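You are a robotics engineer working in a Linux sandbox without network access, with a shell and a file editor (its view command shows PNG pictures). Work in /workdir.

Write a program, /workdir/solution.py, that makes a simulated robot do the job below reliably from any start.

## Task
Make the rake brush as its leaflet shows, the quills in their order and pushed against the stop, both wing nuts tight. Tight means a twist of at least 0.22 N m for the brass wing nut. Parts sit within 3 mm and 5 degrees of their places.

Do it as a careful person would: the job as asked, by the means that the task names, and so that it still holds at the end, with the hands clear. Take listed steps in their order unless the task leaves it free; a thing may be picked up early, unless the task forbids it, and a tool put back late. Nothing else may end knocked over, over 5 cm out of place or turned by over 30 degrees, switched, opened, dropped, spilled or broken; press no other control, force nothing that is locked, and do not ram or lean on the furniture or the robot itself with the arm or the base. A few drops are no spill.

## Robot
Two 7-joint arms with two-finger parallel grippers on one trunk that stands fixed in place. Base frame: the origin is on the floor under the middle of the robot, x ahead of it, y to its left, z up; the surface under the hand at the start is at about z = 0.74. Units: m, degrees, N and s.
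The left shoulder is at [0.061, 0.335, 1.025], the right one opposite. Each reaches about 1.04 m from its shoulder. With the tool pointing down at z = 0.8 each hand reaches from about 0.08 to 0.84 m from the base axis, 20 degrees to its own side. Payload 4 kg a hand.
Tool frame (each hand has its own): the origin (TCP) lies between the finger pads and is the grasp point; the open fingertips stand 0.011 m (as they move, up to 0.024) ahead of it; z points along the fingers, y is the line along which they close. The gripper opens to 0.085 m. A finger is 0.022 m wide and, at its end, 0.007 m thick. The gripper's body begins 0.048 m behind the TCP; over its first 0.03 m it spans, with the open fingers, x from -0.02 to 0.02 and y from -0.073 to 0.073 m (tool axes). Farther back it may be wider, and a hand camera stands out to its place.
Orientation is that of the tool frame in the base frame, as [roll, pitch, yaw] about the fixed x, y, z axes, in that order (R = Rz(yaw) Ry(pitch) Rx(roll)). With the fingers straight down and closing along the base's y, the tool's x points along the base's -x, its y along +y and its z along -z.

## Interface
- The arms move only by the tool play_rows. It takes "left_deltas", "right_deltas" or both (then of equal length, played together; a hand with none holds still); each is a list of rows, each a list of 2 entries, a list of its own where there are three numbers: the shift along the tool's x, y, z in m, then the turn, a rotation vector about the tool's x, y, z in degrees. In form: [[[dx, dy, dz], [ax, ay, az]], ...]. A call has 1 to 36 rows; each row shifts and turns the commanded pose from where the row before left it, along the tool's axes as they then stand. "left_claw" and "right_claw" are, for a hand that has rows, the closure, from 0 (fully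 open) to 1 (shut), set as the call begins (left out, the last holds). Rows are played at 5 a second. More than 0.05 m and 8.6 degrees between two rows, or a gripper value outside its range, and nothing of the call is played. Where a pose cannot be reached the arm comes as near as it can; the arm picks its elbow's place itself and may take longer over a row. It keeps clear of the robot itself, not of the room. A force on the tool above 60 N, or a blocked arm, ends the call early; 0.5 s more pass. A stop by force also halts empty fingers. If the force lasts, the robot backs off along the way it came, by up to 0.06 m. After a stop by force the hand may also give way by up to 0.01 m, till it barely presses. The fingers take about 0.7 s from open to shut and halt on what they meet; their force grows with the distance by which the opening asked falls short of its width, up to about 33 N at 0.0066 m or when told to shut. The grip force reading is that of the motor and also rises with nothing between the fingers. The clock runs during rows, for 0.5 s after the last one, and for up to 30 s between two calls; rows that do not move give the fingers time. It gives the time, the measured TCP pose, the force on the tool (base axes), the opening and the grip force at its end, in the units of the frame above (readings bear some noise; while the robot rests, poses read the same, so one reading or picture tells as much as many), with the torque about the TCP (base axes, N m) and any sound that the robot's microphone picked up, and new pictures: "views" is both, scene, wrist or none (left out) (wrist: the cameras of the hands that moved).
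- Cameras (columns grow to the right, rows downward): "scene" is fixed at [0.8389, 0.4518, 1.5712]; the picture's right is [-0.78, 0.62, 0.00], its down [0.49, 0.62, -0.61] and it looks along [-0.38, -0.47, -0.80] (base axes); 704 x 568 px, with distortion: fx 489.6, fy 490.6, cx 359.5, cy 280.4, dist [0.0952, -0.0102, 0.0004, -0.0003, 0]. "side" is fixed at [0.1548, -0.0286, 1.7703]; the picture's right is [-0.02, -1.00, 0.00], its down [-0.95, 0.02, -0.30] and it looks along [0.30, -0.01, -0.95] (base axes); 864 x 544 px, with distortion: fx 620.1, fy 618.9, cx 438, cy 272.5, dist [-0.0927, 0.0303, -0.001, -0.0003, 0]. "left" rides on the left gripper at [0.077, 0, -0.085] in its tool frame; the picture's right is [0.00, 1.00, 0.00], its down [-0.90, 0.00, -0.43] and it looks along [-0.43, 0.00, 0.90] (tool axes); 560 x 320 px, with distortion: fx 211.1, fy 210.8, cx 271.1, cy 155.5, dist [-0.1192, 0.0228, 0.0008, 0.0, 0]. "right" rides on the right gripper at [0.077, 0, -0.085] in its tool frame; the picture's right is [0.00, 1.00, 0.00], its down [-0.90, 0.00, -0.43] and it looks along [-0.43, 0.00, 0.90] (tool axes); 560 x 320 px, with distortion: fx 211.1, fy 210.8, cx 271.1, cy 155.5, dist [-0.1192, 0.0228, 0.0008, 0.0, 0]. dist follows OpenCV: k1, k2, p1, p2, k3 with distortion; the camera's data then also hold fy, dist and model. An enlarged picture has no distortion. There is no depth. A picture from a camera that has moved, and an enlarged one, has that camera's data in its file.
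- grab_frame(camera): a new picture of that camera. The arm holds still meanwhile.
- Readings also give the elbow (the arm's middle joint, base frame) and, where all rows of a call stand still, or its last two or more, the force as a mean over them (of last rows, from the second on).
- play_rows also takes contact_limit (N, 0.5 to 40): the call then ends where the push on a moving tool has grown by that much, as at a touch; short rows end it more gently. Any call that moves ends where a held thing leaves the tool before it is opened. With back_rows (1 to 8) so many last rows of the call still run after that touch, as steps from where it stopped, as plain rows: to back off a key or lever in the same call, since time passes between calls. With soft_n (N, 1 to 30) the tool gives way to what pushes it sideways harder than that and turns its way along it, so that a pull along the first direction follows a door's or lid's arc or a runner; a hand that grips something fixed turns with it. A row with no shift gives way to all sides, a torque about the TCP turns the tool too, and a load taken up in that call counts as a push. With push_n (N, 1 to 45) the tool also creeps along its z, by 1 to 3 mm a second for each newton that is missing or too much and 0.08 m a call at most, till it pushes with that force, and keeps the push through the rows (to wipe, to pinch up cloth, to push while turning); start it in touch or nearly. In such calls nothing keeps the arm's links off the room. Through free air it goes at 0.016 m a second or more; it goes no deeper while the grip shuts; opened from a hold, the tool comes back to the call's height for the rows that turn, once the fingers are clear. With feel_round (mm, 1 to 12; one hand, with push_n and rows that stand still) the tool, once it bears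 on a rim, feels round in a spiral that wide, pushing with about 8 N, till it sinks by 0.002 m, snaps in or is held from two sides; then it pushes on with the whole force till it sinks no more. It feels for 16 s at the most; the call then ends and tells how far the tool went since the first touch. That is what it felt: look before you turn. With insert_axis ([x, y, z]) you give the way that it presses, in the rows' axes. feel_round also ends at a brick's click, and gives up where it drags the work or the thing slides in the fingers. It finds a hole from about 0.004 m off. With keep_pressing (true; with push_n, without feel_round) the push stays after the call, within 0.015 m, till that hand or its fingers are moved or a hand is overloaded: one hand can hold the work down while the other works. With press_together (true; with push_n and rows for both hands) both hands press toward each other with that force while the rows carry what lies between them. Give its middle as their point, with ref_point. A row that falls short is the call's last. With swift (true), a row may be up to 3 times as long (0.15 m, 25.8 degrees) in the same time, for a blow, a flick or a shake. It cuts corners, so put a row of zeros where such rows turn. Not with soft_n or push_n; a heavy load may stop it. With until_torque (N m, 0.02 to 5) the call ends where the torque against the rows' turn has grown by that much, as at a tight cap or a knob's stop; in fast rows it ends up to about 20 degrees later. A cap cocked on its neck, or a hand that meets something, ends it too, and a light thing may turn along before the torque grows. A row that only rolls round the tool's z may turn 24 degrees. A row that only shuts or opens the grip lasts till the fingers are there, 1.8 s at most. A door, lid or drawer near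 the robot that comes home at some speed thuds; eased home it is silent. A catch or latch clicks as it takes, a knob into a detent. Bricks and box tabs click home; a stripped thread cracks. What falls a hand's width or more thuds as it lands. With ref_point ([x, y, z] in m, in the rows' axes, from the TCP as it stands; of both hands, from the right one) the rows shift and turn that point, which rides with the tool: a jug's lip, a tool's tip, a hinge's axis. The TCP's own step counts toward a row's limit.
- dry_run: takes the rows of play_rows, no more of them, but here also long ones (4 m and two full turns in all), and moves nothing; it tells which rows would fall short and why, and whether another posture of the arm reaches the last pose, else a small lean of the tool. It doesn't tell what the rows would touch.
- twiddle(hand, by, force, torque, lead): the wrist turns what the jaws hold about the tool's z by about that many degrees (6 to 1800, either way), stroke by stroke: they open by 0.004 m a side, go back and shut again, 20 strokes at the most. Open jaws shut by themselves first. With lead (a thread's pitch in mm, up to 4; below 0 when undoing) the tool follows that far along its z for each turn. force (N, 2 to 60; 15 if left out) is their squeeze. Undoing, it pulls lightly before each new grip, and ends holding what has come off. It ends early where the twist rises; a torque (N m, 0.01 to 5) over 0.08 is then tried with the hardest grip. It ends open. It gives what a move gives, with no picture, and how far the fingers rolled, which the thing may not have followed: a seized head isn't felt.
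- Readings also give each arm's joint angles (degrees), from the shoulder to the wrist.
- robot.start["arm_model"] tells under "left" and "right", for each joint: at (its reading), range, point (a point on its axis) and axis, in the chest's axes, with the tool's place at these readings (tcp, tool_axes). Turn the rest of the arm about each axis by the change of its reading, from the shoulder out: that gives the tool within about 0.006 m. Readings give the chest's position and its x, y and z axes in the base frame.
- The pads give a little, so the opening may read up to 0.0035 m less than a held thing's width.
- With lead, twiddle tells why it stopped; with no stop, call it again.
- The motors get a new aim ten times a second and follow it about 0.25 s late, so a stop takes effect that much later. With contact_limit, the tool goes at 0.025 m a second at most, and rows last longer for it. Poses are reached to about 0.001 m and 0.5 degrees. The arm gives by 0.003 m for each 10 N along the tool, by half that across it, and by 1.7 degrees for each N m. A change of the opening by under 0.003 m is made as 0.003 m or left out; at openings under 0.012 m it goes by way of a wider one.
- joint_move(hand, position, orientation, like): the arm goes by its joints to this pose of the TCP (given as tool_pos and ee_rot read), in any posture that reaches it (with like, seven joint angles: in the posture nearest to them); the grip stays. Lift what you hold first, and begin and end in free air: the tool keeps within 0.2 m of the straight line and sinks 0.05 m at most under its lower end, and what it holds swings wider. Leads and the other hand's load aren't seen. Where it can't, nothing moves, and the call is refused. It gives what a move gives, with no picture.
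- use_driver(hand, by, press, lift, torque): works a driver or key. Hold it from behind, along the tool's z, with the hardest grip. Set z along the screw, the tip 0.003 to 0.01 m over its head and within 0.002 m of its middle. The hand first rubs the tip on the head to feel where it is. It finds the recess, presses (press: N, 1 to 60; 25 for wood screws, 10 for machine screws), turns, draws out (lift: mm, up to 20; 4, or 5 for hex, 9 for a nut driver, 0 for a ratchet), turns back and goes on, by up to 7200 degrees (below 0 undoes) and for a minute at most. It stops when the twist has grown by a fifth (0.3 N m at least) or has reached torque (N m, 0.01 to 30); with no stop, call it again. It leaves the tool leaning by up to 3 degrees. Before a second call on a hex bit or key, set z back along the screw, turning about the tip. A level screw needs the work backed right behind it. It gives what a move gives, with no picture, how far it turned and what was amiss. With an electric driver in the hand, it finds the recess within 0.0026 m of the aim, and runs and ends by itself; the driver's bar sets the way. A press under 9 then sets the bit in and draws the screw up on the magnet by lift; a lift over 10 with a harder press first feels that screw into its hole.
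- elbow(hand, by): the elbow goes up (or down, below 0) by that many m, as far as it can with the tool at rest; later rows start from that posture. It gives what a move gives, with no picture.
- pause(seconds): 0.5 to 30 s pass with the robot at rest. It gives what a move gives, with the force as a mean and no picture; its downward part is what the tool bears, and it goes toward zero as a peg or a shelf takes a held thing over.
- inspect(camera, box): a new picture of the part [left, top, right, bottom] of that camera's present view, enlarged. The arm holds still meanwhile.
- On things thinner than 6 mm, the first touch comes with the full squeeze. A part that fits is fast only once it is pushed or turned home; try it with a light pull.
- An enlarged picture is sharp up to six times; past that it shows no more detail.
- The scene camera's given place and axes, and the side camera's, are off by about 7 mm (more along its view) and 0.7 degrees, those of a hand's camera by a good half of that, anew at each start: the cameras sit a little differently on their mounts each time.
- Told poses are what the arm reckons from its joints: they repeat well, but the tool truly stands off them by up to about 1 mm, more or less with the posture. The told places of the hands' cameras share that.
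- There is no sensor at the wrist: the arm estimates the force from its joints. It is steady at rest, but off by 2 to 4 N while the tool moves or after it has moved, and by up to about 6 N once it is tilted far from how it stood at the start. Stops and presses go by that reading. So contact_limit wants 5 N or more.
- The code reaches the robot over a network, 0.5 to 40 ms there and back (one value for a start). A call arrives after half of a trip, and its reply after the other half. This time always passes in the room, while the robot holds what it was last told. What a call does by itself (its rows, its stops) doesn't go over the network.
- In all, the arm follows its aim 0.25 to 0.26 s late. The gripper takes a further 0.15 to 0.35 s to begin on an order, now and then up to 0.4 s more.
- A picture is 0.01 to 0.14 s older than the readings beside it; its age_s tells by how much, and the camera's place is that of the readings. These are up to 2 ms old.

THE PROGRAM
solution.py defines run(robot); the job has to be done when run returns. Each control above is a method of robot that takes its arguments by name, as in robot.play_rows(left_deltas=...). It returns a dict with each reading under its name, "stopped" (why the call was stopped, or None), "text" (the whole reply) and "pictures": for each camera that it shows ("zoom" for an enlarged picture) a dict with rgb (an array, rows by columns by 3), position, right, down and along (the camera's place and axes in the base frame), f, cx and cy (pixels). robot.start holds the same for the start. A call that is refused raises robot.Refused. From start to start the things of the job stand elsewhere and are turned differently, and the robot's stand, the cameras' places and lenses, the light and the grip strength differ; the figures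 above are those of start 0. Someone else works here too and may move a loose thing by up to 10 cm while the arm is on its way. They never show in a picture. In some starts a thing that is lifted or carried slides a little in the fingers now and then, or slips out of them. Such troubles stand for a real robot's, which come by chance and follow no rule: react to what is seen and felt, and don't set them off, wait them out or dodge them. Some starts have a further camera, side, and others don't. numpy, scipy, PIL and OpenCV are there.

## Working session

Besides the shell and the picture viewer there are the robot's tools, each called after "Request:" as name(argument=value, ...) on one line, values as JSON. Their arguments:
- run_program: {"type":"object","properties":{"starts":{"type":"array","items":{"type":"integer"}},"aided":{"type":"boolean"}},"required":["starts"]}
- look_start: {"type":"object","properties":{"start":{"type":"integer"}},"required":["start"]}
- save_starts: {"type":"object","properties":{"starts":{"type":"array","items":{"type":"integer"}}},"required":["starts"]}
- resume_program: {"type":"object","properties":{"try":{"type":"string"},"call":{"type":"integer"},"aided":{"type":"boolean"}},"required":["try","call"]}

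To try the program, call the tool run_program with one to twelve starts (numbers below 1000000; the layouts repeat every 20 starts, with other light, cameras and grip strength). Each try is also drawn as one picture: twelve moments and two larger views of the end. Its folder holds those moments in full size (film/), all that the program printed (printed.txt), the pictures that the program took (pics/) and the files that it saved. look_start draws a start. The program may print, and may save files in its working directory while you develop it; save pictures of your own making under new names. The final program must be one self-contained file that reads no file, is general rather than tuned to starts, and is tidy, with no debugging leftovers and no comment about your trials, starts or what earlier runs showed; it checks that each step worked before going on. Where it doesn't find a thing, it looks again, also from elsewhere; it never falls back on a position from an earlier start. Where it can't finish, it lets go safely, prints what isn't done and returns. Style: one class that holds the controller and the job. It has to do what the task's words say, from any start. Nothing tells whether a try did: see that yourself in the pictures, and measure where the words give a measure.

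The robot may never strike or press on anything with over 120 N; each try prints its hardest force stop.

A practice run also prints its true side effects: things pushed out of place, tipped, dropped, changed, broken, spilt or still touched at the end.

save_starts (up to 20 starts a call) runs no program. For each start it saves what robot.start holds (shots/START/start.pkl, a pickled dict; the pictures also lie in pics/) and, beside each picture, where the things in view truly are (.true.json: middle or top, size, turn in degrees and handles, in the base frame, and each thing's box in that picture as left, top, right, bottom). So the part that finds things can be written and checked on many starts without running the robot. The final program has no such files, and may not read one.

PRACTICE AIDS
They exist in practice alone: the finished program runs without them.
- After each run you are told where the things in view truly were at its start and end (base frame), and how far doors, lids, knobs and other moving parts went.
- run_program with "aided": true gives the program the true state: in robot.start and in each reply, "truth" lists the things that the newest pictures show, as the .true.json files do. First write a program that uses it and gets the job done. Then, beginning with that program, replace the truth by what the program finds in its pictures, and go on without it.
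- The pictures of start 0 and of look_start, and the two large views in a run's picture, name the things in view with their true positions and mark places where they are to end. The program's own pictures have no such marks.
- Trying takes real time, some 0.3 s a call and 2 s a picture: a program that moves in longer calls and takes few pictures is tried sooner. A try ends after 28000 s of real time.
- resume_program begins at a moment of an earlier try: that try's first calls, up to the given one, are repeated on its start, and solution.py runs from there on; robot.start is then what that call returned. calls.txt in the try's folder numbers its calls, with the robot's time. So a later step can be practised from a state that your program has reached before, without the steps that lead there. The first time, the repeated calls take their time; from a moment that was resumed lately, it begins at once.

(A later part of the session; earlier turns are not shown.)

```bash
cd /workdir && cat src/a_head.py
```

```text
"""Makes the rake brush: seven quills, the cork strip, the red clamp bar and two wing nuts.

Things are found with the hand cameras, first roughly on a plan of the table top, then exactly by
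fitting their outlines to close pictures. Every step is looked at afterwards and redone if need be.
Poses are 4 x 4 matrices in the base frame, in metres and degrees; shapes are given in millimetres.
"""
import itertools
from types import SimpleNamespace

import cv2
import numpy as np
from scipy.spatial.transform import Rotation

MM = 0.001
TABLE = 0.74
UP = np.array([0.0, 0.0, 1.0])
SIDE = {"left": 1, "right": -1}
OTHER = {"left": "right", "right": "left"}
JAW = 0.085
STILL = [[0, 0, 0], [0, 0, 0]]
TRAVEL_HEIGHT = TABLE + 0.09

PLAN_CELL = 2 * MM
PLAN_CORNER = np.array([0.16, -0.56])
PLAN_SHAPE = (370, 560)


# Poses

def wrap(angle, period=360.0):
    return (angle + period / 2) % period - period / 2


def frame(origin=(0, 0, 0), yaw=0.0, pitch=0.0):
    pose = np.eye(4)
    pose[:3, :3] = Rotation.from_euler("ZY", [yaw, pitch], degrees=True).as_matrix()
    pose[:3, 3] = origin
    return pose


def nudge(step):
    """The pose of a shift followed by a rotation vector, six numbers in all."""
    pose = np.eye(4)
    pose[:3, :3] = Rotation.from_rotvec(step[3:6], degrees=True).as_matrix()
    pose[:3, 3] = step[:3]
    return pose


def gap(start, end):
    """The step that leads from one pose to another, in the axes of the first."""
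    change = np.linalg.inv(start) @ end
    return np.r_[change[:3, 3], Rotation.from_matrix(change[:3, :3]).as_rotvec(degrees=True)]


def carry(pose, points):
    return np.asarray(points, float) @ pose[:3, :3].T + pose[:3, 3]


def placed(thing, pose):
    return [carry(pose, solid) for solid in thing.solids]


def raised(pose, height):
    return frame(height * UP) @ pose


def distance(one, other):
    """How far apart two poses are, seen from above."""
    return np.linalg.norm(one[:2, 3] - other[:2, 3])


def yaw_of(pose):
    return np.degrees(np.arctan2(-pose[0, 1], pose[1, 1]))


def lean_of(pose):
    return np.degrees(np.arcsin(pose[2, 0]))


def hand_pose(tcp, yaw, lean=0.0):
    """Fingers down. At yaw 0 the camera is on the robot's side; a lean above 0 lifts the camera."""
    return frame(tcp, yaw, lean) @ np.diag([-1.0, 1.0, -1.0, 1.0])


def tip_reach(opening):
    """How far the fingertips stand ahead of the TCP."""
    return MM * np.interp(opening / MM, [17, 26, 34, 43, 51, 68, 85], [24.2, 23.8, 23.2, 22.0, 20.8, 16.9, 11.3])


def pinch(tips, yaw, opening, lean=0.0):
    """The hand's pose that has the middle between the fingertips at tips."""
    return hand_pose(tips, yaw, lean) @ frame(-tip_reach(opening) * UP)


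def arm_vector(hand, tool):
    """From the shoulder to the wrist."""
    return tool[:3, 3] - 0.309 * tool[:3, 2] - (0.061, 0.335 * SIDE[hand], 1.025)


def easy_yaw(hand, yaw):
    """Of yaw and its opposite, the one nearer to the middle of the wrist's range."""
    return wrap(yaw - 155 * SIDE[hand], 180) + 155 * SIDE[hand]


# Parts: each is a list of convex solids with their colours

def block(xs, ys, zs):
    return MM * np.array(list(itertools.product(xs, ys, zs)), float)


def rod(axis, *rings, at=(0, 0)):
    """A round solid along an axis, from (place, radius) pairs."""
    angles = np.linspace(0, 2 * np.pi, 24, endpoint=False)
    circle = np.c_[np.cos(angles), np.sin(angles)]
    return MM * np.vstack([np.insert(at + radius * circle, axis, place, axis=1) for place, radius in rings])


def finger_solids(opening):
    half, tip = opening / 2 / MM, tip_reach(opening) / MM
    solids = [block((-22, 22), (-45, 45), (-80, -46))]
    for side in (-1, 1):
        solids.append(block((-12, 12), (side * (half - 0.7), side * (half + 14)), (tip - 40, tip + 1)))
        solids.append(np.vstack([block((-16, 16), (side * (half - 1), side * (half + 27)), (tip - 55, tip - 37)),
                                 block((-21, 21), (side * 5, side * 72), (-70,))]))
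    return solids


def part(name, solids, colours, marks, edged, level, spread, period=360):
    """marks: the groups of solids that give it away on the plan; edged: how many solids have a sharp outline;
    level: how high its origin usually lies; spread: how far it may be off a pose from the plan (mm, degrees)."""
    return SimpleNamespace(name=name, solids=solids, colours=colours, marks=marks, edged=edged, level=level * MM,
                           spread=spread, period=period)


# Ranges of log(red / green) and log(blue / green), taken relative to the table top.
TABLE_TINT = (-0.08, 0.24, -0.1, 0.07)
WOOD_TINT = (0.17, 9, -9, 9)
CORK_TINT = (0.28, 0.56, -0.52, -0.255)
RED_TINT = (0.53, 9, -0.12, 9)
CANE_TINT = (0.05, 0.235, -9, -0.02)
TWINE_TINT = (0.225, 0.42, -0.4, -0.08)
BRASS_TINT = (0.1, 0.6, -9, -0.26)
BRASS_OVER_RED_TINT = (0.1, 9, -9, -0.26)
TUFT_TINTS = {"pine": (0.5, 9, -9, -0.14), "flax": (0.19, 0.46, -9, -0.3), "iris": (-9, 0.04, -9, -0.11),
              "coconut": (0.2, 0.55, -0.16, 0.14)}

# The paddle's origin is on the table between the studs; x runs along the head and y towards the tufts.
STUDS = {"left": -100, "right": 100}
STUD_TOP = 48
BAR_TOP = 40
HEAD = block((-112, 112), (-37.3, 33.2), (0.5, 10))
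HANDLE = MM * np.array([(side * x, y, z) for side in (-1, 1) for z in (3, 14.5)
                        for x, y in ((11.2, -37), (15, -141.3), (9.2, -158), (4.6, -161.7))])
STOP = block((-90, 90), (-37, -31.5), (10, 20))
TRIM = [block((-90, 90), (24, 30), (10, 18))] + [rod(2, (10, 3), (STUD_TOP, 3), at=(x, 0)) for x in STUDS.values()]
PADDLE = part("paddle", [HEAD, HANDLE, STOP] + TRIM, [WOOD_TINT] * 6,
              [[0], [1]], 3, 0, (5, 5, 0, 0, 0, 3))

# A quill's origin is the middle of its butt; x runs towards the tuft.
QUILL_SOLIDS = [rod(0, (0, 5), (1, 6), (71.4, 6)), rod(0, (71.4, 7.3), (86.6, 7.3)), rod(0, (88, 6.5), (124, 9))]
QUILLS = {kind: part(kind + " quill", QUILL_SOLIDS, [CANE_TINT, TWINE_TINT, tint], [[0], [2]], 2, 12, (5, 5, 6, 0, 3, 4))
          for kind, tint in TUFT_TINTS.items()}
ORDER = ("pine", "flax", "iris", "coconut", "iris", "flax", "pine")

# A strip's origin is the middle of its underside.
CORK = part("cork strip", [block((-112, 112), (-11, 11), (0, 6))], [CORK_TINT], [[0]], 1, 12, (5, 5, 10, 0, 4, 3), 180)
BAR = part("red clamp bar", [block((-112, 112), (-11, 11), (0, 12))], [RED_TINT], [[0]], 1, 4, (5, 5, 10, 0, 4, 3), 180)

# What is laid on the paddle, in the leaflet's order, and where.
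LAYERS = [(QUILLS[kind], frame((x * MM, -31.3 * MM, 16 * MM), 90)) for kind, x in zip(ORDER, range(-78, 79, 26))]
LAYERS += [(CORK, frame(22 * MM * UP)), (BAR, frame(28 * MM * UP))]

# A nut's origin is the middle of its base, with the wings along y. Its bore runs along z, or along x when it lies.
WING = ((6, 2), (12, 4.2), (17, 11.2), (16.4, 17), (11.2, 18), (6, 10))
NUT_SOLIDS = [rod(2, (0, 6.6), (0.4, 7), (9.6, 7), (10, 6.6))] + [
    MM * np.array([(x, side * y, z) for x in (-1.5, 1.5) for y, z in WING]) for side in (-1, 1)]
NUT = part("wing nut", NUT_SOLIDS, [BRASS_TINT] * 3, [[0, 1, 2]], 3, 0, (4, 4, 0, 0, 0, 10), 180)
NUT_OVER_BAR = part("wing nut", NUT_SOLIDS, [BRASS_OVER_RED_TINT] * 3, [], 3, 0, (0.3, 0.3, 4, 0, 0, 15))
LYING_NUT = part("wing nut", [solid[:, ::-1] for solid in NUT_SOLIDS], [BRASS_TINT] * 3, [[0, 1, 2]], 3, 7,
                 (4, 4, 0, 5, 0, 10))
PITCH = 1.0
# The nuts must be tight to 0.22 N m. The arm's torque reading is only good to about 0.3 N m, so it must show more.
TIGHT_READING = 0.7


# Pictures

def camera_pose(picture):
    pose = np.eye(4)
    axes = np.stack([picture["right"], picture["down"], picture["along"]], 1)
    pose[:3, :3] = Rotation.from_matrix(axes).as_matrix()
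    pose[:3, 3] = picture["position"]
    return pose


def project(view, points):
    local = (np.asarray(points) - view.pose[:3, 3]) @ view.pose[:3, :3]
    return view.f * local[..., :2] / np.maximum(local[..., 2:], 1e-3) + view.centre


def sample(image, pixels):
    pixels = pixels.astype(np.float32)
    return cv2.remap(image, pixels[..., 0], pixels[..., 1], cv2.INTER_LINEAR)


def fill(shape, outlines, grow=0):
    """A mask of the convex hulls of some sets of pixels, grown by so many pixels."""
    mask = np.zeros(shape[:2], np.uint8)
    for pixels in outlines:
        cv2.fillConvexPoly(mask, cv2.convexHull(np.round(16 * pixels.clip(-1e4, 1e4)).astype(np.int32)), 1, shift=4)
    return cv2.dilate(mask, cv2.getStructuringElement(cv2.MORPH_ELLIPSE, (2 * grow + 1, 2 * grow + 1))) > 0


def chroma(rgb):
    light = np.log(cv2.GaussianBlur(rgb.astype(np.float32), (0, 0), 0.6) + 4)
    return light[..., ::2] - light[..., 1:2]


def table_chroma(rgb):
    values = chroma(rgb).reshape(-1, 2)
    rough = np.median(values[values.sum(1) < np.percentile(values.sum(1), 35)], axis=0)
    return np.median(values[np.linalg.norm(values - rough, axis=1) < 0.08], axis=0)


def tint_of(rgb, table):
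    """Each pixel's hue relative to the table. Wood and brass that glare are given their hue back."""
    tint = chroma(rgb) - table
    tint[..., 0] = np.where(rgb[..., 0] >= 250, np.maximum(tint[..., 0], 0.32), tint[..., 0])
    tint[..., 1] = np.where(rgb[..., 1] >= 246, np.minimum(tint[..., 1], -0.4), tint[..., 1])
    return tint


def likeness(tint, colour):
    """1 well inside a colour's range, 0 well outside."""
    red, blue = tint[..., 0], tint[..., 1]
    depth = np.minimum.reduce([red - colour[0], colour[1] - red, blue - colour[2], colour[3] - blue])
    return np.clip(0.5 + depth / 0.08, 0, 1)


def unhidden(view, hidden=()):
    """1 where neither the fingers nor the hidden solids are in the picture."""
    solids = [carry(view.tool, solid) for solid in finger_solids(view.opening)] + list(hidden)
    return 1 - fill(view.tint.shape, [project(view, solid) for solid in solids], 1).astype(np.float32)


def outline(view, thing, pose):
    """Points along the thing's outline, in its own frame, with their outward normals in the picture and their solids."""
    hulls, points, normals, owners = [], [], [], []
    for i, solid in enumerate(thing.solids):
        pixels = project(view, carry(pose, solid))
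        order = cv2.convexHull(pixels.astype(np.float32), returnPoints=False).ravel()
        sides = np.roll(pixels[order], -1, 0) - pixels[order]
        lengths = np.maximum(np.linalg.norm(sides, axis=1), 1e-9)
        outward = sides[:, ::-1] * (1, -1) / lengths[:, None]
        hulls.append((pixels[order], outward))
        if i < thing.edged:
            run = np.r_[0, np.cumsum(lengths)]
            at = np.arange(2, run[-1], max(4, run[-1] / 600))
            k = np.searchsorted(run, at) - 1
            share = ((at - run[k]) / lengths[k])[:, None]
            points.append(solid[order[k]] * (1 - share) + solid[np.roll(order, -1)[k]] * share)
            normals.append(outward[k])
            owners.append(np.full(len(k), i))
    points, normals, owners = np.vstack(points), np.vstack(normals), np.concatenate(owners)
    beside = project(view, carry(pose, points)) + 2 * normals
    keep = np.ones(len(points), bool)
    for i, (corners, outward) in enumerate(hulls):
        covers = np.array([j < i or (j > i and thing.colours[j] == thing.colours[i]) for j in range(thing.edged)])
        keep &= ~covers[owners] | (((beside[:, None] - corners) * outward).sum(2).max(1) > 0.5)
    return points[keep], normals[keep], owners[keep]


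def find_edges(view, thing, pose, reach, clear):
    """Where the picture shows the thing's outline, within reach (mm) of where pose puts it."""
    points, normals, owners = outline(view, thing, pose)
    pixels = project(view, carry(pose, points))
    if not len(points):
        return SimpleNamespace(points=points, normals=normals, pixels=pixels, shown=0, scale=1.0)
    scale = MM * view.f / np.linalg.norm(carry(pose, points.mean(0)) - view.pose[:3, 3])
    span = max(int(reach * scale), 2)
    offsets = np.arange(-span - 3, span + 4)
    lines = pixels[:, None] + offsets[:, None] * normals[:, None]
    usable = cv2.erode(sample(clear, lines), np.ones((1, 7), np.uint8)) > 0.99
    tints = sample(view.tint, lines)
    inside = likeness(tints, np.array(thing.colours, np.float32)[owners].T[..., None])
    drop = cv2.filter2D(inside, -1, np.array([[1, 2, 2, 0, -2, -2, -1]]) / 5) * usable
    best = 3 + (drop * (1 - 0.3 * (offsets / span) ** 2))[:, 3:-3].argmax(1)
    each = np.arange(len(points))
    found = usable[:, span + 3] & (drop[each, best] > 0.3)
    across = sample(view.rgb, lines)[each[:, None], best[:, None] + np.arange(-3, 4)] + 1.0
    beyond = across[:, -1:] / np.linalg.norm(across[:, -1:], axis=2, keepdims=True)
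    foreign = across - beyond * (across * beyond).sum(2, keepdims=True)
    filled = (foreign * foreign[:, :1]).sum(2) / ((foreign[:, :1] ** 2).sum(2) + 1e-9)
    edge = pixels + (offsets[best] - 3.5 + filled.clip(0, 1).sum(1))[:, None] * normals
    return SimpleNamespace(points=points[found], normals=normals[found], pixels=edge[found],
                           shown=usable[:, span + 3].sum(), scale=scale)


def align(views, thing, place, count, reaches, hidden=()):
    """Finds the count numbers, each of the order of 1, for which place(numbers) puts the thing's outline on its
    edges in the views. Returns them and, for each view, the share of the outline that is matched."""
    def errors(numbers):
        pose = place(numbers)
        return [((project(view, carry(pose, e.points)) - e.pixels) * e.normals).sum(1) for view, e in zip(views, edges)]

    numbers = np.zeros(count)
    clear = [unhidden(view, hidden) for view in views]
    for reach in reaches:
        pose = place(numbers)
        edges = [find_edges(view, thing, pose, reach, mask) for view, mask in zip(views, clear)]
        slack = np.concatenate([np.full(len(e.points), max(0.7, reach * e.scale / 3)) for e in edges])
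        for _ in range(4):
            now = np.concatenate(errors(numbers))
            slopes = np.stack([np.concatenate(errors(numbers + step)) - now for step in 1e-3 * np.eye(count)]) / 1e-3
            weighted = slopes * 0.25 / (1 + (now / slack) ** 2)
            numbers = numbers - np.linalg.solve(weighted @ slopes.T + np.eye(count), weighted @ now + numbers)
    return numbers, [(np.abs(error) < max(1.5, 0.6 * e.scale)).sum() / max(e.shown, 30)
                     for error, e in zip(errors(numbers), edges)]


def fit(views, thing, guess, spread=None, hidden=(), reaches=(6, 4, 2, 1.2)):
    """The thing's pose near guess, and how well the worst of the views bears it out (0 to 1)."""
    spread = np.array(spread or thing.spread) * (MM, MM, MM, 1, 1, 1)
    numbers, shares = align(views, thing, lambda numbers: guess @ nudge(numbers * spread), 6, reaches, hidden)
    return guess @ nudge(numbers * spread), min(shares)


def tuft_kind(view, pose):
    """The kind of quill whose colour the tuft of the quill at pose has."""
    tints = view.tint[fill(view.tint.shape, [project(view, carry(pose, rod(0, (92, 4), (115, 4))))])]
    return max(TUFT_TINTS, key=lambda kind: likeness(tints, TUFT_TINTS[kind]).sum())


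def fit_mount(views, paddle):
    """How a camera truly sits on its mount, from several views of the paddle; also the paddle and the match."""
    def place(numbers):
        for view in views:
            view.pose = view.told @ nudge(numbers[:6] * spread[:6])
        return paddle @ frame((*(numbers * spread)[6:8], 0), numbers[8] * spread[8])

    spread = np.array([5 * MM, 5 * MM, 5 * MM, 0.6, 0.6, 0.6, 10 * MM, 10 * MM, 5])
    numbers, shares = align(views, PADDLE, place, 9, (12, 8, 4, 2, 1.2, 1.2))
    return nudge(numbers[:6] * spread[:6]), place(numbers), min(shares)


# The plan: the table top's tint as seen from straight above, NaN where it has not been seen

def cells(points):
    """Column and row on the plan."""
    return ((np.asarray(points)[..., :2] - PLAN_CORNER) / PLAN_CELL)[..., ::-1]


def draw_plan(plan, views):
    """Enters some views on the plan, taking each cell from the one that looks down on it most steeply."""
    ground = PLAN_CORNER + PLAN_CELL * np.moveaxis(np.indices(PLAN_SHAPE), 0, -1)
    points = np.dstack([ground, np.full(PLAN_SHAPE, TABLE + 13 * MM)])
    best = np.full(PLAN_SHAPE, 0.65)
    for view in views:
        pixels = project(view, points)
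        rays = view.pose[:3, 3] - points
        steepness = rays[..., 2] / np.linalg.norm(rays, axis=2) * (sample(unhidden(view), pixels) > 0.99)
        plan[steepness > best] = sample(view.tint, pixels)[steepness > best]
        best = np.maximum(best, steepness)


def match(plan, thing, near=None):
    """The places on the plan, or on the part of it near a pose, that look like the thing: (score, pose), best first."""
    radius = int(np.linalg.norm(np.vstack(thing.solids)[:, :2], axis=1).max() / PLAN_CELL) + 6
    size = (2 * radius + 1,) * 2
    low, high = np.zeros(2, int), PLAN_SHAPE
    if near is not None:
        middle = cells(near[:3, 3])[::-1].astype(int)
        low, high = (middle - radius - 10).clip(0), middle + radius + 10
    window = plan[low[0]:high[0], low[1]:high[1]]
    layers = [np.nan_to_num(2 * likeness(window, thing.colours[mark[0]]) - 1) for mark in thing.marks]
    best, heading = np.zeros(window.shape[:2], np.float32), np.zeros(window.shape[:2])
    for yaw in range(0, thing.period, 4 if radius > 30 else 10):
        shapes = [carry(frame(yaw=yaw), solid)[:, 1::-1] / PLAN_CELL + radius for solid in thing.solids]
        score = 1.0
        for mark, layer in zip(thing.marks, layers):
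            inside = fill(size, [shapes[i] for i in mark])
            around = fill(size, [shapes[i] for i in mark], 4) & ~fill(size, shapes, 1)
            kernel = (inside / inside.sum() - around / around.sum()) / 2
            score = np.minimum(score, cv2.filter2D(layer, -1, kernel, borderType=cv2.BORDER_CONSTANT))
        heading[score > best] = yaw
        best = np.maximum(best, score)
    peaks = np.argwhere((best > 0.3) & (best == cv2.dilate(best, np.ones((15, 15), np.uint8))))
    found = [(best[i, j], frame((*(PLAN_CORNER + PLAN_CELL * (low + (i, j))), TABLE + thing.level), heading[i, j]))
             for i, j in peaks]
    if near is not None:
        found = [(score, pose) for score, pose in found if distance(pose, near) < 20 * MM]
    return sorted(found, key=lambda item: -item[0])


def erase(plan, solids):
    plan[fill(PLAN_SHAPE, [cells(solid) for solid in solids], 2)] = 0


def clutter(plan, pose):
    """How much of a small ring around a pose is not bare table."""
    ring = carry(pose, rod(2, (0, 28)))
    return 1 - np.nan_to_num(likeness(sample(plan, cells(ring)[None]), TABLE_TINT)).mean()


def free_room(plan, ignored=()):
    """For each cell of the plan, the distance to the nearest thing on the table or to its edge. Stains do not count."""
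    taken = (np.nan_to_num(likeness(plan, TABLE_TINT)) < 0.5) & ~fill(PLAN_SHAPE, [cells(solid) for solid in ignored], 2)
    _, patches = cv2.connectedComponents(cv2.medianBlur(taken.astype(np.uint8), 3))
    brass = np.bincount(patches.ravel(), (likeness(plan, BRASS_TINT) > 0.5).ravel())
    solid = (np.bincount(patches.ravel()) > 80) | (brass > 8)
    return PLAN_CELL * cv2.distanceTransform(((patches == 0) | ~solid[patches]).astype(np.uint8), cv2.DIST_L2, 3)


def room_at(room, points):
    return sample(room, cells(points))


def grid(xs, ys, step=8):
    """Points all over a rectangle given in millimetres."""
    counts = [int(abs(high - low) / step) + 2 for low, high in (xs, ys)]
    return block(np.linspace(*xs, counts[0]), np.linspace(*ys, counts[1]), (0,))


PADDLE_GROUND = np.vstack([grid((-112, 112), (-37, 33)), grid((-15, 15), (-162, -37))])
WORK_GROUND = np.vstack([grid((-88, 88), (33, 102)), grid((-28, 28), (-140, -110))])


def work_place(room, paddle):
    """Where the paddle should lie: with room for the tufts, in easy reach of both arms, and little moved."""
    shifts = grid((-200, 200), (-200, 200), 10)
    shifts -= shifts[np.linalg.norm(shifts, axis=1).argmin()]
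    origins = paddle[:3, 3] + shifts
    stretch = np.max([np.linalg.norm(origins[:, :2] - (0.061, 0.335 * SIDE[hand]), axis=1) - reach
                      for hand, reach in (("left", 0.66), ("right", 0.63))], axis=0)
    options = []
    for turn in range(-180, 180, 5):
        turned = frame(yaw=yaw_of(paddle) + turn)
        own, work = (room_at(room, origins[:, None] + carry(turned, ground)).min(1)
                     for ground in (PADDLE_GROUND, WORK_GROUND))
        moved = np.linalg.norm(shifts, axis=1) / 0.1 + abs(turn) / 90
        costs = (moved + 2 * (moved > 0) + (stretch.clip(0) / 0.015) ** 2 + ((0.43 - origins[:, 0]).clip(0) / 0.02) ** 2
                 + (max(0, abs(wrap(yaw_of(turned) + 90)) - 15) / 14) ** 2
                 + ((0.018 - own).clip(0) / 0.007) ** 2 + ((0.024 - work).clip(0) / 0.008) ** 2
                 + 1000 * (np.minimum(own, work) < 3 * MM))
        options.append((costs.min(), frame(origins[costs.argmin()]) @ turned))
    return min(options, key=lambda option: option[0])[1]
```

```bash
cd /workdir && cat src/b_job.py | head -420
```

```text
class RakeBrushMaker:
    """Drives both arms through the leaflet's steps. A step that has not worked raises RuntimeError and is redone."""

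    def __init__(self, robot):
        self.robot = robot
        self.readings = robot.start
        self.aim = {hand: self.tool(hand) for hand in SIDE}
        self.lens = {hand: robot.start["pictures"][hand] for hand in SIDE}
        self.mount = {hand: np.linalg.inv(self.tool(hand)) @ camera_pose(self.lens[hand]) for hand in SIDE}
        self.mount_error = {hand: np.eye(4) for hand in SIDE}
        self.calibrated = set()
        self.table_hue = {}
        self.plan = np.full((*PLAN_SHAPE, 2), np.nan, np.float32)
        self.at_home = set()
        self.loads = {}
        self.paddle = None
        self.work_place = None
        self.seated = {}
        self.nut_levels = {}
        self.tight = set()
        self.retries = 0

    # Moving

    def tool(self, hand):
        pose = np.eye(4)
        pose[:3, :3] = Rotation.from_euler("xyz", self.readings[hand + "_ee_rot"], degrees=True).as_matrix()
        pose[:3, 3] = self.readings[hand + "_tool_pos"]
        return pose

    def opening(self, hand):
        return self.readings[hand + "_opening"]

    def turn_to(self, hand, goal):
        """The turn about the vertical that leads to goal and keeps the last joint off its limits."""
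        bearings = [np.degrees(np.arctan2(*arm_vector(hand, pose)[1::-1])) for pose in (self.aim[hand], goal)]

        def cost(turn):
            wrist = self.readings[hand + "_joint angles"][6] - SIDE[hand] * (turn - bearings[1] + bearings[0])
            return abs(turn) + 20 * max(0, abs(wrist) - 150)

        short = wrap(yaw_of(goal) - yaw_of(self.aim[hand]))
        return min((short, short - 360, short + 360), key=cost)

    def rows(self, hand, goals, step):
        rows, last, yaw = [], self.aim[hand], yaw_of(self.aim[hand])
        for goal in goals:
            start = np.r_[last[:3, 3], yaw, lean_of(last)]
            turn = wrap(yaw_of(goal) - yaw)
            yaw = yaw + turn if abs(turn) < 20 else yaw_of(self.aim[hand]) + self.turn_to(hand, goal)
            way = np.r_[goal[:3, 3], yaw, lean_of(goal)] - start
            count = int(np.ceil(max(np.linalg.norm(way[:3]) / step, np.linalg.norm(way[3:]) / 8, 1e-6)))
            for i in range(1, count + 1):
                at = start + way * i / count
                pose = hand_pose(at[:3], *at[3:])
                row = gap(last, pose)
                rows.append([row[:3].tolist(), row[3:].tolist()])
                last = pose
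        return rows

    def play(self, hand, rows, opening=None, **options):
        """Plays any number of rows and follows the commanded pose. Returns why the robot stopped, if it did."""
        self.at_home.discard(hand)
        if opening is not None:
            options[hand + "_claw"] = float(np.clip(1 - opening / JAW, 0, 1))
        for first in range(0, len(rows), 36):
            self.readings = self.robot.play_rows(**{hand + "_deltas": rows[first:first + 36]}, **options)
            for shift, turn in rows[first:first + 36]:
                self.aim[hand] = self.aim[hand] @ nudge(np.r_[shift, turn])
            miss = gap(self.aim[hand], self.tool(hand))
            astray = np.linalg.norm(miss[:3]) > 1.5 * MM or np.linalg.norm(miss[3:]) > 0.5
            self.aim[hand] = self.aim[hand] @ nudge(miss * (1.0 if self.readings["stopped"] or astray else 0.3))
            if self.readings["stopped"]:
                break
        return self.readings["stopped"]

    def move(self, hand, *goals, step=0.04, slack=4 * MM, **options):
        stopped = self.play(hand, self.rows(hand, goals, step) + [STILL], **options)
        if stopped:
            raise RuntimeError(stopped)
        if np.linalg.norm(gap(goals[-1], self.tool(hand))[:3]) > slack:
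            raise RuntimeError(f"the {hand} hand fell short of its aim")

    def hop(self, hand, goal, **options):
        """Goes to goal by way of a height that clears everything on the table."""
        self.go_home(OTHER[hand])
        start = self.aim[hand]
        height = max(start[2, 3], goal[2, 3], TRAVEL_HEIGHT)
        self.move(hand, raised(start, height - start[2, 3]), raised(goal, height - goal[2, 3]), goal, **options)

    def roll(self, hand, angle, pace, **options):
        """Turns the hand about its own axis by pace degrees a row: clockwise from above for an angle above 0."""
        count = max(1, int(np.ceil(abs(angle) / pace)))
        return self.play(hand, [[[0, 0, 0], [0, 0, angle / count]]] * count, **options)

    def touch_down(self, hand, goal):
        """Lowers the hand towards goal till what it holds bears on something."""
        self.play(hand, self.rows(hand, [goal], 2 * MM), contact_limit=6)

    def set_opening(self, hand, opening):
        self.play(hand, [STILL], opening=opening)

    def go_home(self, hand):
        """Parks an arm at its side, always in the same posture. An arm that holds something stays."""
        if hand in self.at_home or hand in self.loads:
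            return
        if self.aim[hand][2, 3] < 0.9:
            self.move(hand, raised(self.aim[hand], 0.9 - self.aim[hand][2, 3]), slack=0.05)
        self.readings = self.robot.joint_move(hand=hand, position=[0.42, 0.48 * SIDE[hand], 1.0],
                                              orientation=[180, 0, -60 * SIDE[hand]], like=[-30, 15, -20, 100, 10, 65, 80])
        self.aim[hand] = self.tool(hand)
        if self.readings["stopped"]:
            raise RuntimeError(self.readings["stopped"])
        self.at_home.add(hand)

    # Looking

    def look(self, hand, point, width):
        """An enlarged picture around a point, taking in about the given width there."""
        lens = self.lens[hand]
        size = np.array(lens["rgb"].shape[1::-1])
        local = carry(np.linalg.inv(self.tool(hand) @ self.mount[hand] @ self.mount_error[hand]), point)
        optics = np.array([[lens["f"], 0, lens["cx"]], [0, lens["f"], lens["cy"]], [0, 0, 1]])
        middle = cv2.projectPoints(local[None], np.zeros(3), np.zeros(3), optics, np.array(lens["dist"]))[0].ravel()
        half = size / 2 * np.clip(lens["f"] * width / local[2] / size[0], 1 / 6, 1)
        middle = np.clip(middle, half, size - half)
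        box = [int(round(edge)) for edge in (*(middle - half), *(middle + half))]
        picture = self.robot.inspect(camera=hand, box=box)["pictures"]["zoom"]
        if hand not in self.table_hue:
            self.table_hue[hand] = table_chroma(picture["rgb"])
        told = camera_pose(picture)
        return SimpleNamespace(hand=hand, rgb=picture["rgb"], tint=tint_of(picture["rgb"], self.table_hue[hand]), told=told,
                               pose=told @ self.mount_error[hand], f=picture["f"], tool=self.tool(hand),
                               centre=np.array([picture["cx"], picture["cy"]]), opening=self.opening(hand))

    def look_down(self, hand, point, height, yaw, width, aside=0.0, opening=JAW):
        """A picture of a point from above, or from as near to there as the arm reaches."""
        pose = hand_pose(point, yaw, 10)
        pose[:3, 3] += height * UP + aside * pose[:3, 1] - pose[:3, :3] @ self.mount[hand][:3, 3]
        arm = arm_vector(hand, pose)
        span = np.linalg.norm(arm[:2])
        pose[:2, 3] -= arm[:2] / span * max(0, span - np.sqrt(0.7 ** 2 - arm[2] ** 2))
        self.hop(hand, pose, opening=opening, slack=0.05)
        return self.look(hand, point, width)

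    def survey(self):
        views = [self.look_down(hand, (x, 0.17 * SIDE[hand], TABLE), 0.4 - 0.03 * (self.retries % 3), 180, 0.66)
                 for hand in SIDE for x in (0.42, 0.66)]
        draw_plan(self.plan, views)
        return views

    def calibrate(self, hand):
        """Finds how the hand's camera sits on its mount by looking at the paddle from several sides."""
        middle = carry(self.paddle, (0, -0.02, 0.01))
        views = [self.look_down(hand, middle, height, yaw * SIDE[hand], 0.36, aside)
                 for height, yaw, aside in ((0.28, 90, 0), (0.2, 180, 0.09), (0.2, 180, -0.09), (0.2, 270, 0))]
        error, paddle, share = fit_mount(views, self.paddle)
        if share < 0.6:
            raise RuntimeError("the views of the paddle do not agree")
        self.mount_error[hand], self.paddle = error, paddle
        self.calibrated.add(hand)

    def cargo(self, paddle, layers=None):
        """The solids of what is on the paddle, or of some of its layers."""
        solids = [solid for layer in (self.seated if layers is None else layers)
                  for solid in placed(LAYERS[layer][0], paddle @ LAYERS[layer][1])]
        return solids + [carry(paddle, rod(2, (38, 19), (65, 19), at=(STUDS[hand], 0))) for hand in self.nut_levels]

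    def fit_paddle(self, view, hidden=()):
        paddle, share = fit([view], PADDLE, self.paddle, hidden=self.cargo(self.paddle) + list(hidden))
        if share < 0.55:
            raise RuntimeError("the paddle is not where it was")
        self.paddle = paddle

    def find_paddle(self, views):
        guesses = [pose for _, pose in match(self.plan, PADDLE)[:3]] + [self.paddle] * (self.paddle is not None)
        fits = [fit([min(views, key=lambda view: distance(view.pose, guess))], PADDLE, guess, (10, 10, 5, 0, 0, 5),
                    self.cargo(guess), (12, 8, 4, 3)) for guess in guesses]
        pose, share = max(fits, key=lambda item: item[1], default=(None, 0))
        if share < 0.45:
            raise RuntimeError("the paddle is not to be seen")
        self.paddle = frame((*pose[:2, 3], TABLE), yaw_of(pose))

    def look_at_paddle(self, hand):
        view = self.look_down(hand, carry(self.paddle, (0, 0.01, 0.012)), 0.2, yaw_of(self.paddle) - 90, 0.3)
        draw_plan(self.plan, [view])
        self.fit_paddle(view)
        return view

    def in_place(self, view, layer):
        """Whether a picture shows a layer in its place: a quill in its slot and at the stop, a strip down on the studs."""
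        thing, place = LAYERS[layer]
        above = [other for other in self.seated if other > layer and other >= len(ORDER)]
        if thing is CORK and above:
            return True
        is_quill = layer < len(ORDER)
        pose, share = fit([view], thing, self.paddle @ place, (4, 2, 0, 0, 0, 2) if is_quill else (4, 4, 4, 0, 3, 2),
                          self.cargo(self.paddle, above))
        limits = ((2.2 if above else 1.4, 2, 1, 1, 1, 3) if is_quill else (2.5, 2.5, 3, 1, 2.5, 2))
        return share > 0.5 and (np.abs(gap(self.paddle @ place, pose) / (MM, MM, MM, 1, 1, 1)) < limits).all()

    def take_stock(self, hand):
        """Looks at the paddle and strikes off what is not in its place. Returns the names of that."""
        view = self.look_at_paddle(hand)
        amiss = []
        for layer in sorted(self.seated, reverse=True):
            if not self.in_place(view, layer):
                amiss.append(self.seated.pop(layer).thing.name)
        return amiss

    def look_at_stud(self, hand):
        """Looks at the stud on the hand's side and notes how far down its nut is. Returns the nut's pose, or None."""
        stud = frame((STUDS[hand] * MM, 0, 42.5 * MM))
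        self.hop(hand, hand_pose(carry(self.paddle @ stud, 55 * MM * UP), yaw_of(self.paddle) - 90), opening=46 * MM,
                 slack=0.01)
        view = self.look(hand, (self.paddle @ stud)[:3, 3], 0.26)
        self.nut_levels[hand] = STUD_TOP
        self.fit_paddle(view)
        pose, share = max((fit([view], NUT_OVER_BAR, self.paddle @ stud @ frame(yaw=yaw)) for yaw in range(0, 180, 30)),
                          key=lambda item: item[1])
        self.nut_levels[hand] = (pose[2, 3] - TABLE) / MM
        if share > 0.55:
            return pose
        del self.nut_levels[hand]
        return None

    def find(self, hand, shapes, near, hand_yaw):
        """Looks closely at the likely places on the plan, the nearest first, till one shows the thing in one of
        its shapes. Returns that shape, its pose and the view."""
        small = shapes[0] is NUT
        plan = self.plan.copy()
        erase(plan, self.cargo(self.paddle, [layer for layer in self.seated if small or LAYERS[layer][0] is shapes[0]]))
        found = [(distance(pose, near) + 10 * max(0, 0.55 - score) + 0.5 * small * clutter(plan, pose), shape, pose)
                 for shape in shapes for score, pose in match(plan, shape)]
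        for _ in range(3 + self.retries):
            if not found:
                break
            _, shape, guess = min(found, key=lambda item: item[0])
            found = [item for item in found if distance(item[2], guess) > 20 * MM]
            corners = np.vstack(shape.solids)
            length = np.ptp(corners, axis=0).max()
            view = self.look_down(hand, carry(guess, (corners.min(0) + corners.max(0)) / 2), max(0.19, 1.2 * length),
                                  hand_yaw(guess), 0.07 + 1.9 * length, aside=0.06 * SIDE[hand] * (-1) ** self.retries)
            draw_plan(self.plan, [view])
            fits = [(shape, *fit([view], shape, pose)) for shape in shapes for _, pose in match(self.plan, shape, guess)[:2]]
            shape, pose, share = max(fits, key=lambda item: item[2], default=(None, None, 0))
            if share > 0.55 and (not shape.name.endswith("quill") or shape is QUILLS[tuft_kind(view, pose)]):
                return shape, pose, view
        raise RuntimeError(f"the {shapes[0].name} is not to be seen")

    # Handling

    def approach(self, hand, thing, pose, view, grasp_of, opening, width):
        """Goes to just above a thing and returns its pose, measured from there and in the earlier view."""
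        grasp = grasp_of(pose)
        self.hop(hand, raised(grasp, 35 * MM), opening=opening)
        close = self.look(hand, carry(grasp, (0.03 if thing.name != NUT.name else 0, 0, 0.024)), width)
        pose, share = fit([view, close], thing, pose, spread=np.maximum(thing.spread, (0, 0, 5, 0, 0, 0)).tolist())
        if share < 0.5:
            raise RuntimeError(f"the {thing.name} is not where it was")
        return pose

    def take(self, hand, thing, pose, grasp, width, opening):
        """Goes down to grasp and shuts on a thing of the given width, which the given opening lets go again."""
        self.move(hand, raised(grasp, 25 * MM), grasp, step=0.01, contact_limit=12)
        self.set_opening(hand, 0)
        self.loads[hand] = SimpleNamespace(thing=thing, grip=np.linalg.inv(self.tool(hand)) @ pose, width=width,
                                           opening=opening, origin=self.tool(hand))
        erase(self.plan, placed(thing, pose))
        if not self.holds(hand):
            raise RuntimeError(f"the {thing.name} is not well between the fingers")

    def holds(self, hand):
        return -4.5 * MM < self.opening(hand) - self.loads[hand].width < 2 * MM

    def release(self, hand):
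        """Opens and lifts the hand. Returns what it held."""
        self.set_opening(hand, self.loads[hand].opening)
        load = self.loads.pop(hand)
        self.move(hand, raised(self.aim[hand], 30 * MM), step=0.02, slack=0.02)
        return load

    def put_back(self, hand):
        """Frees a hand, first setting down a loose thing that it still holds where it was taken."""
        load = self.loads[hand]
        origin, load.origin = load.origin, None
        if origin is not None and self.opening(hand) > 5 * MM and np.abs(gap(origin, self.tool(hand))[:3]).max() > 3 * MM:
            self.hop(hand, raised(origin, 20 * MM), step=0.03, slack=0.01)
            self.touch_down(hand, origin)
        load.opening = max(load.opening, min(JAW, self.opening(hand) + 4 * MM))
        self.release(hand)

    def line_up(self, hand, place, spread, point, width):
        """From one picture of the load and the paddle, the hand's pose that has the load at a place on the paddle."""
        load = self.loads[hand]
        view = self.look(hand, point, width)
        pose, share = fit([view], load.thing, view.tool @ load.grip, spread)
        if share < 0.5 or not self.holds(hand):
            raise RuntimeError(f"the {load.thing.name} has shifted in the hand")
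        load.grip = np.linalg.inv(view.tool) @ pose
        self.fit_paddle(view, placed(load.thing, pose))
        return self.paddle @ place @ np.linalg.inv(load.grip)

    def leave_in_place(self, hand, layer):
        self.seated[layer] = self.release(hand)
        amiss = self.take_stock(hand)
        if amiss:
            raise RuntimeError("not in place: " + ", ".join(amiss))

    # The steps

    def get_bearings(self):
        """Frees the hands and looks at everything afresh."""
        for hand in list(self.loads):
            self.put_back(hand)
        views = self.survey()
        self.find_paddle(views)
        for hand in ("right", "left"):
            if hand not in self.calibrated:
                self.calibrate(hand)
        for view in views:
            view.pose = view.told @ self.mount_error[view.hand]
        draw_plan(self.plan, views)
        if self.seated:
            self.take_stock("right")
        if self.work_place is None or np.abs(carry(self.work_place, HEAD) - carry(self.paddle, HEAD)).max() > 30 * MM:
            self.make_room()
        if len(self.seated) == len(LAYERS):
            for hand in SIDE:
                self.look_at_stud(hand)

    def make_room(self):
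        """Shifts the paddle if the tufts would lie on something or an arm could not reach it."""
        own = placed(PADDLE, self.paddle) + self.cargo(self.paddle)
        if len(ORDER) in self.seated:
            own.append(carry(self.paddle, block((-135, 135), (-30, 30), (0,))))
        room = free_room(self.plan, own)
        goal = work_place(room, self.paddle)
        way = gap(self.paddle, goal)
        if np.linalg.norm(way[:3]) > 15 * MM or abs(way[5]) > 7:
            hand = "left" if self.paddle[1, 3] + goal[1, 3] > 0 else "right"
            self.look_at_paddle(hand)
            yaw = easy_yaw(hand, yaw_of(self.paddle) + 90 + way[5] / 2) - way[5] / 2
            grasp = pinch(carry(self.paddle, (0, -0.054, 0.003)), yaw, 24 * MM)
            self.hop(hand, raised(grasp, 45 * MM), opening=42 * MM)
            self.take(hand, PADDLE, self.paddle, grasp, 24 * MM, 42 * MM)
            self.loads[hand].origin = None
            swept = [carry(self.paddle @ nudge(way * share), PADDLE_GROUND) for share in np.linspace(0.1, 1, 19)]
            height = (4 if room_at(room, np.array(swept)).min() > 4 * MM else 32) * MM
            end = goal @ np.linalg.inv(self.loads[hand].grip)
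            self.move(hand, raised(grasp, height), step=0.02)
            self.move(hand, raised(end, height), step=0.02)
            self.play(hand, self.rows(hand, [end], 0.005), contact_limit=10)
            self.release(hand)
            self.paddle = goal
            self.take_stock(hand)
            draw_plan(self.plan, [self.look_down(hand, carry(goal, (0, -0.03, 0)), 0.36, 180, 0.66)])
        self.work_place = self.paddle

    def lay_quill(self, layer):
        """Takes a quill by its cane, brings it over its slot, pushes it against the stop and sets it down."""
        hand, (quill, place) = "right", LAYERS[layer]
        _, pose, view = self.find(hand, [quill], self.paddle @ place, lambda pose: yaw_of(pose) + 180)
        x, y, _ = carry(np.linalg.inv(self.paddle), pose[:3, 3]) / MM
        in_a_slot = abs(x) < 90 and -45 < y < -15 and abs(wrap(yaw_of(pose) - yaw_of(self.paddle) - 90)) < 10
        along = (12 - y if in_a_slot else 43.5) * MM

        def grasp_of(pose):
            return pinch(carry(pose, (along, 0, -3.5 * MM)), yaw_of(pose) + 180, 12 * MM)

        pose = self.approach(hand, quill, pose, view, grasp_of, (16 if in_a_slot else 22) * MM, 0.24)
        pose = frame(pose[:3, 3] + along * pose[2, 0] * UP, yaw_of(pose))
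        self.take(hand, quill, pose, grasp_of(pose), 12 * MM, 16 * MM)
        goal = self.paddle @ place @ np.linalg.inv(self.loads[hand].grip)
        self.hop(hand, raised(goal, 22 * MM), step=0.03)
        goal = self.line_up(hand, place, (4, 2, 0, 0, 0, 2), carry(goal, (0.02, 0, 0.012)), 0.26)
        way = [raised(goal, up * MM) @ frame((ahead * MM, 0, 0)) for ahead, up in ((3, 15), (3, 6.5), (-1.4, 6.5), (-2, 0.8))]
        self.move(hand, *way[:3], step=0.005, contact_limit=15)
        self.touch_down(hand, way[3])
        self.leave_in_place(hand, layer)

    def lay_strip(self, layer):
        """Takes the cork or the bar near its middle, where the fingers have room, and lowers it over both studs."""
        hand, (strip, place) = "left", LAYERS[layer]
        _, pose, view = self.find(hand, [strip], self.paddle, lambda pose: easy_yaw(hand, yaw_of(pose)))
        room = free_room(self.plan, placed(strip, pose))
        lying = frame(pose[:3, 3], easy_yaw(hand, yaw_of(pose)))

        def awkwardness(along):
            fingers = carry(lying, grid((along - 11, along + 11), (-30, 30)))
            return abs(along + 18) / 40 + (0.008 - room_at(room, fingers[None]).min()).clip(0) / 0.004

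        along = sorted(range(-58, 43, 20), key=awkwardness)[self.retries % 3] * MM

        def grasp_of(pose):
            yaw = easy_yaw(hand, yaw_of(pose))
            ahead = along * np.sign(pose[:3, 0] @ frame(yaw=yaw)[:3, 0])
            return pinch(carry(pose, (ahead, 0, (1 if strip is CORK else 3) * MM)), yaw, 22 * MM)

        pose = self.approach(hand, strip, pose, view, grasp_of, 34 * MM, 0.5)
        self.take(hand, strip, pose, grasp_of(pose), 22 * MM, 30 * MM)
        grip = self.loads[hand].grip
        place = min((place, place @ frame(yaw=180)),
                    key=lambda place: abs(wrap(yaw_of(self.paddle @ place @ np.linalg.inv(grip)) - 155 * SIDE[hand])))
        goal = self.paddle @ place @ np.linalg.inv(grip)
        above_studs = STUD_TOP * MM - place[2, 3]
        self.hop(hand, raised(goal, above_studs + 10 * MM), step=0.03)
        for height in (above_studs + 3 * MM, 2 * MM):
            goal = self.line_up(hand, place, (4, 2, 2, 0, 2, 2), carry(goal, (0.03, 0, 0.024)), 0.5)
            self.move(hand, raised(goal, height), step=0.005, contact_limit=10)
        self.loads[hand].laid_with = np.linalg.inv(self.paddle) @ goal
        self.leave_in_place(hand, layer)

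    def take_off(self, layer):
        """Takes a strip off again, to get at what lies under it."""
        hand, laid = "left", self.seated[layer]
        self.look_at_paddle(hand)
        grasp = self.paddle @ laid.laid_with
```

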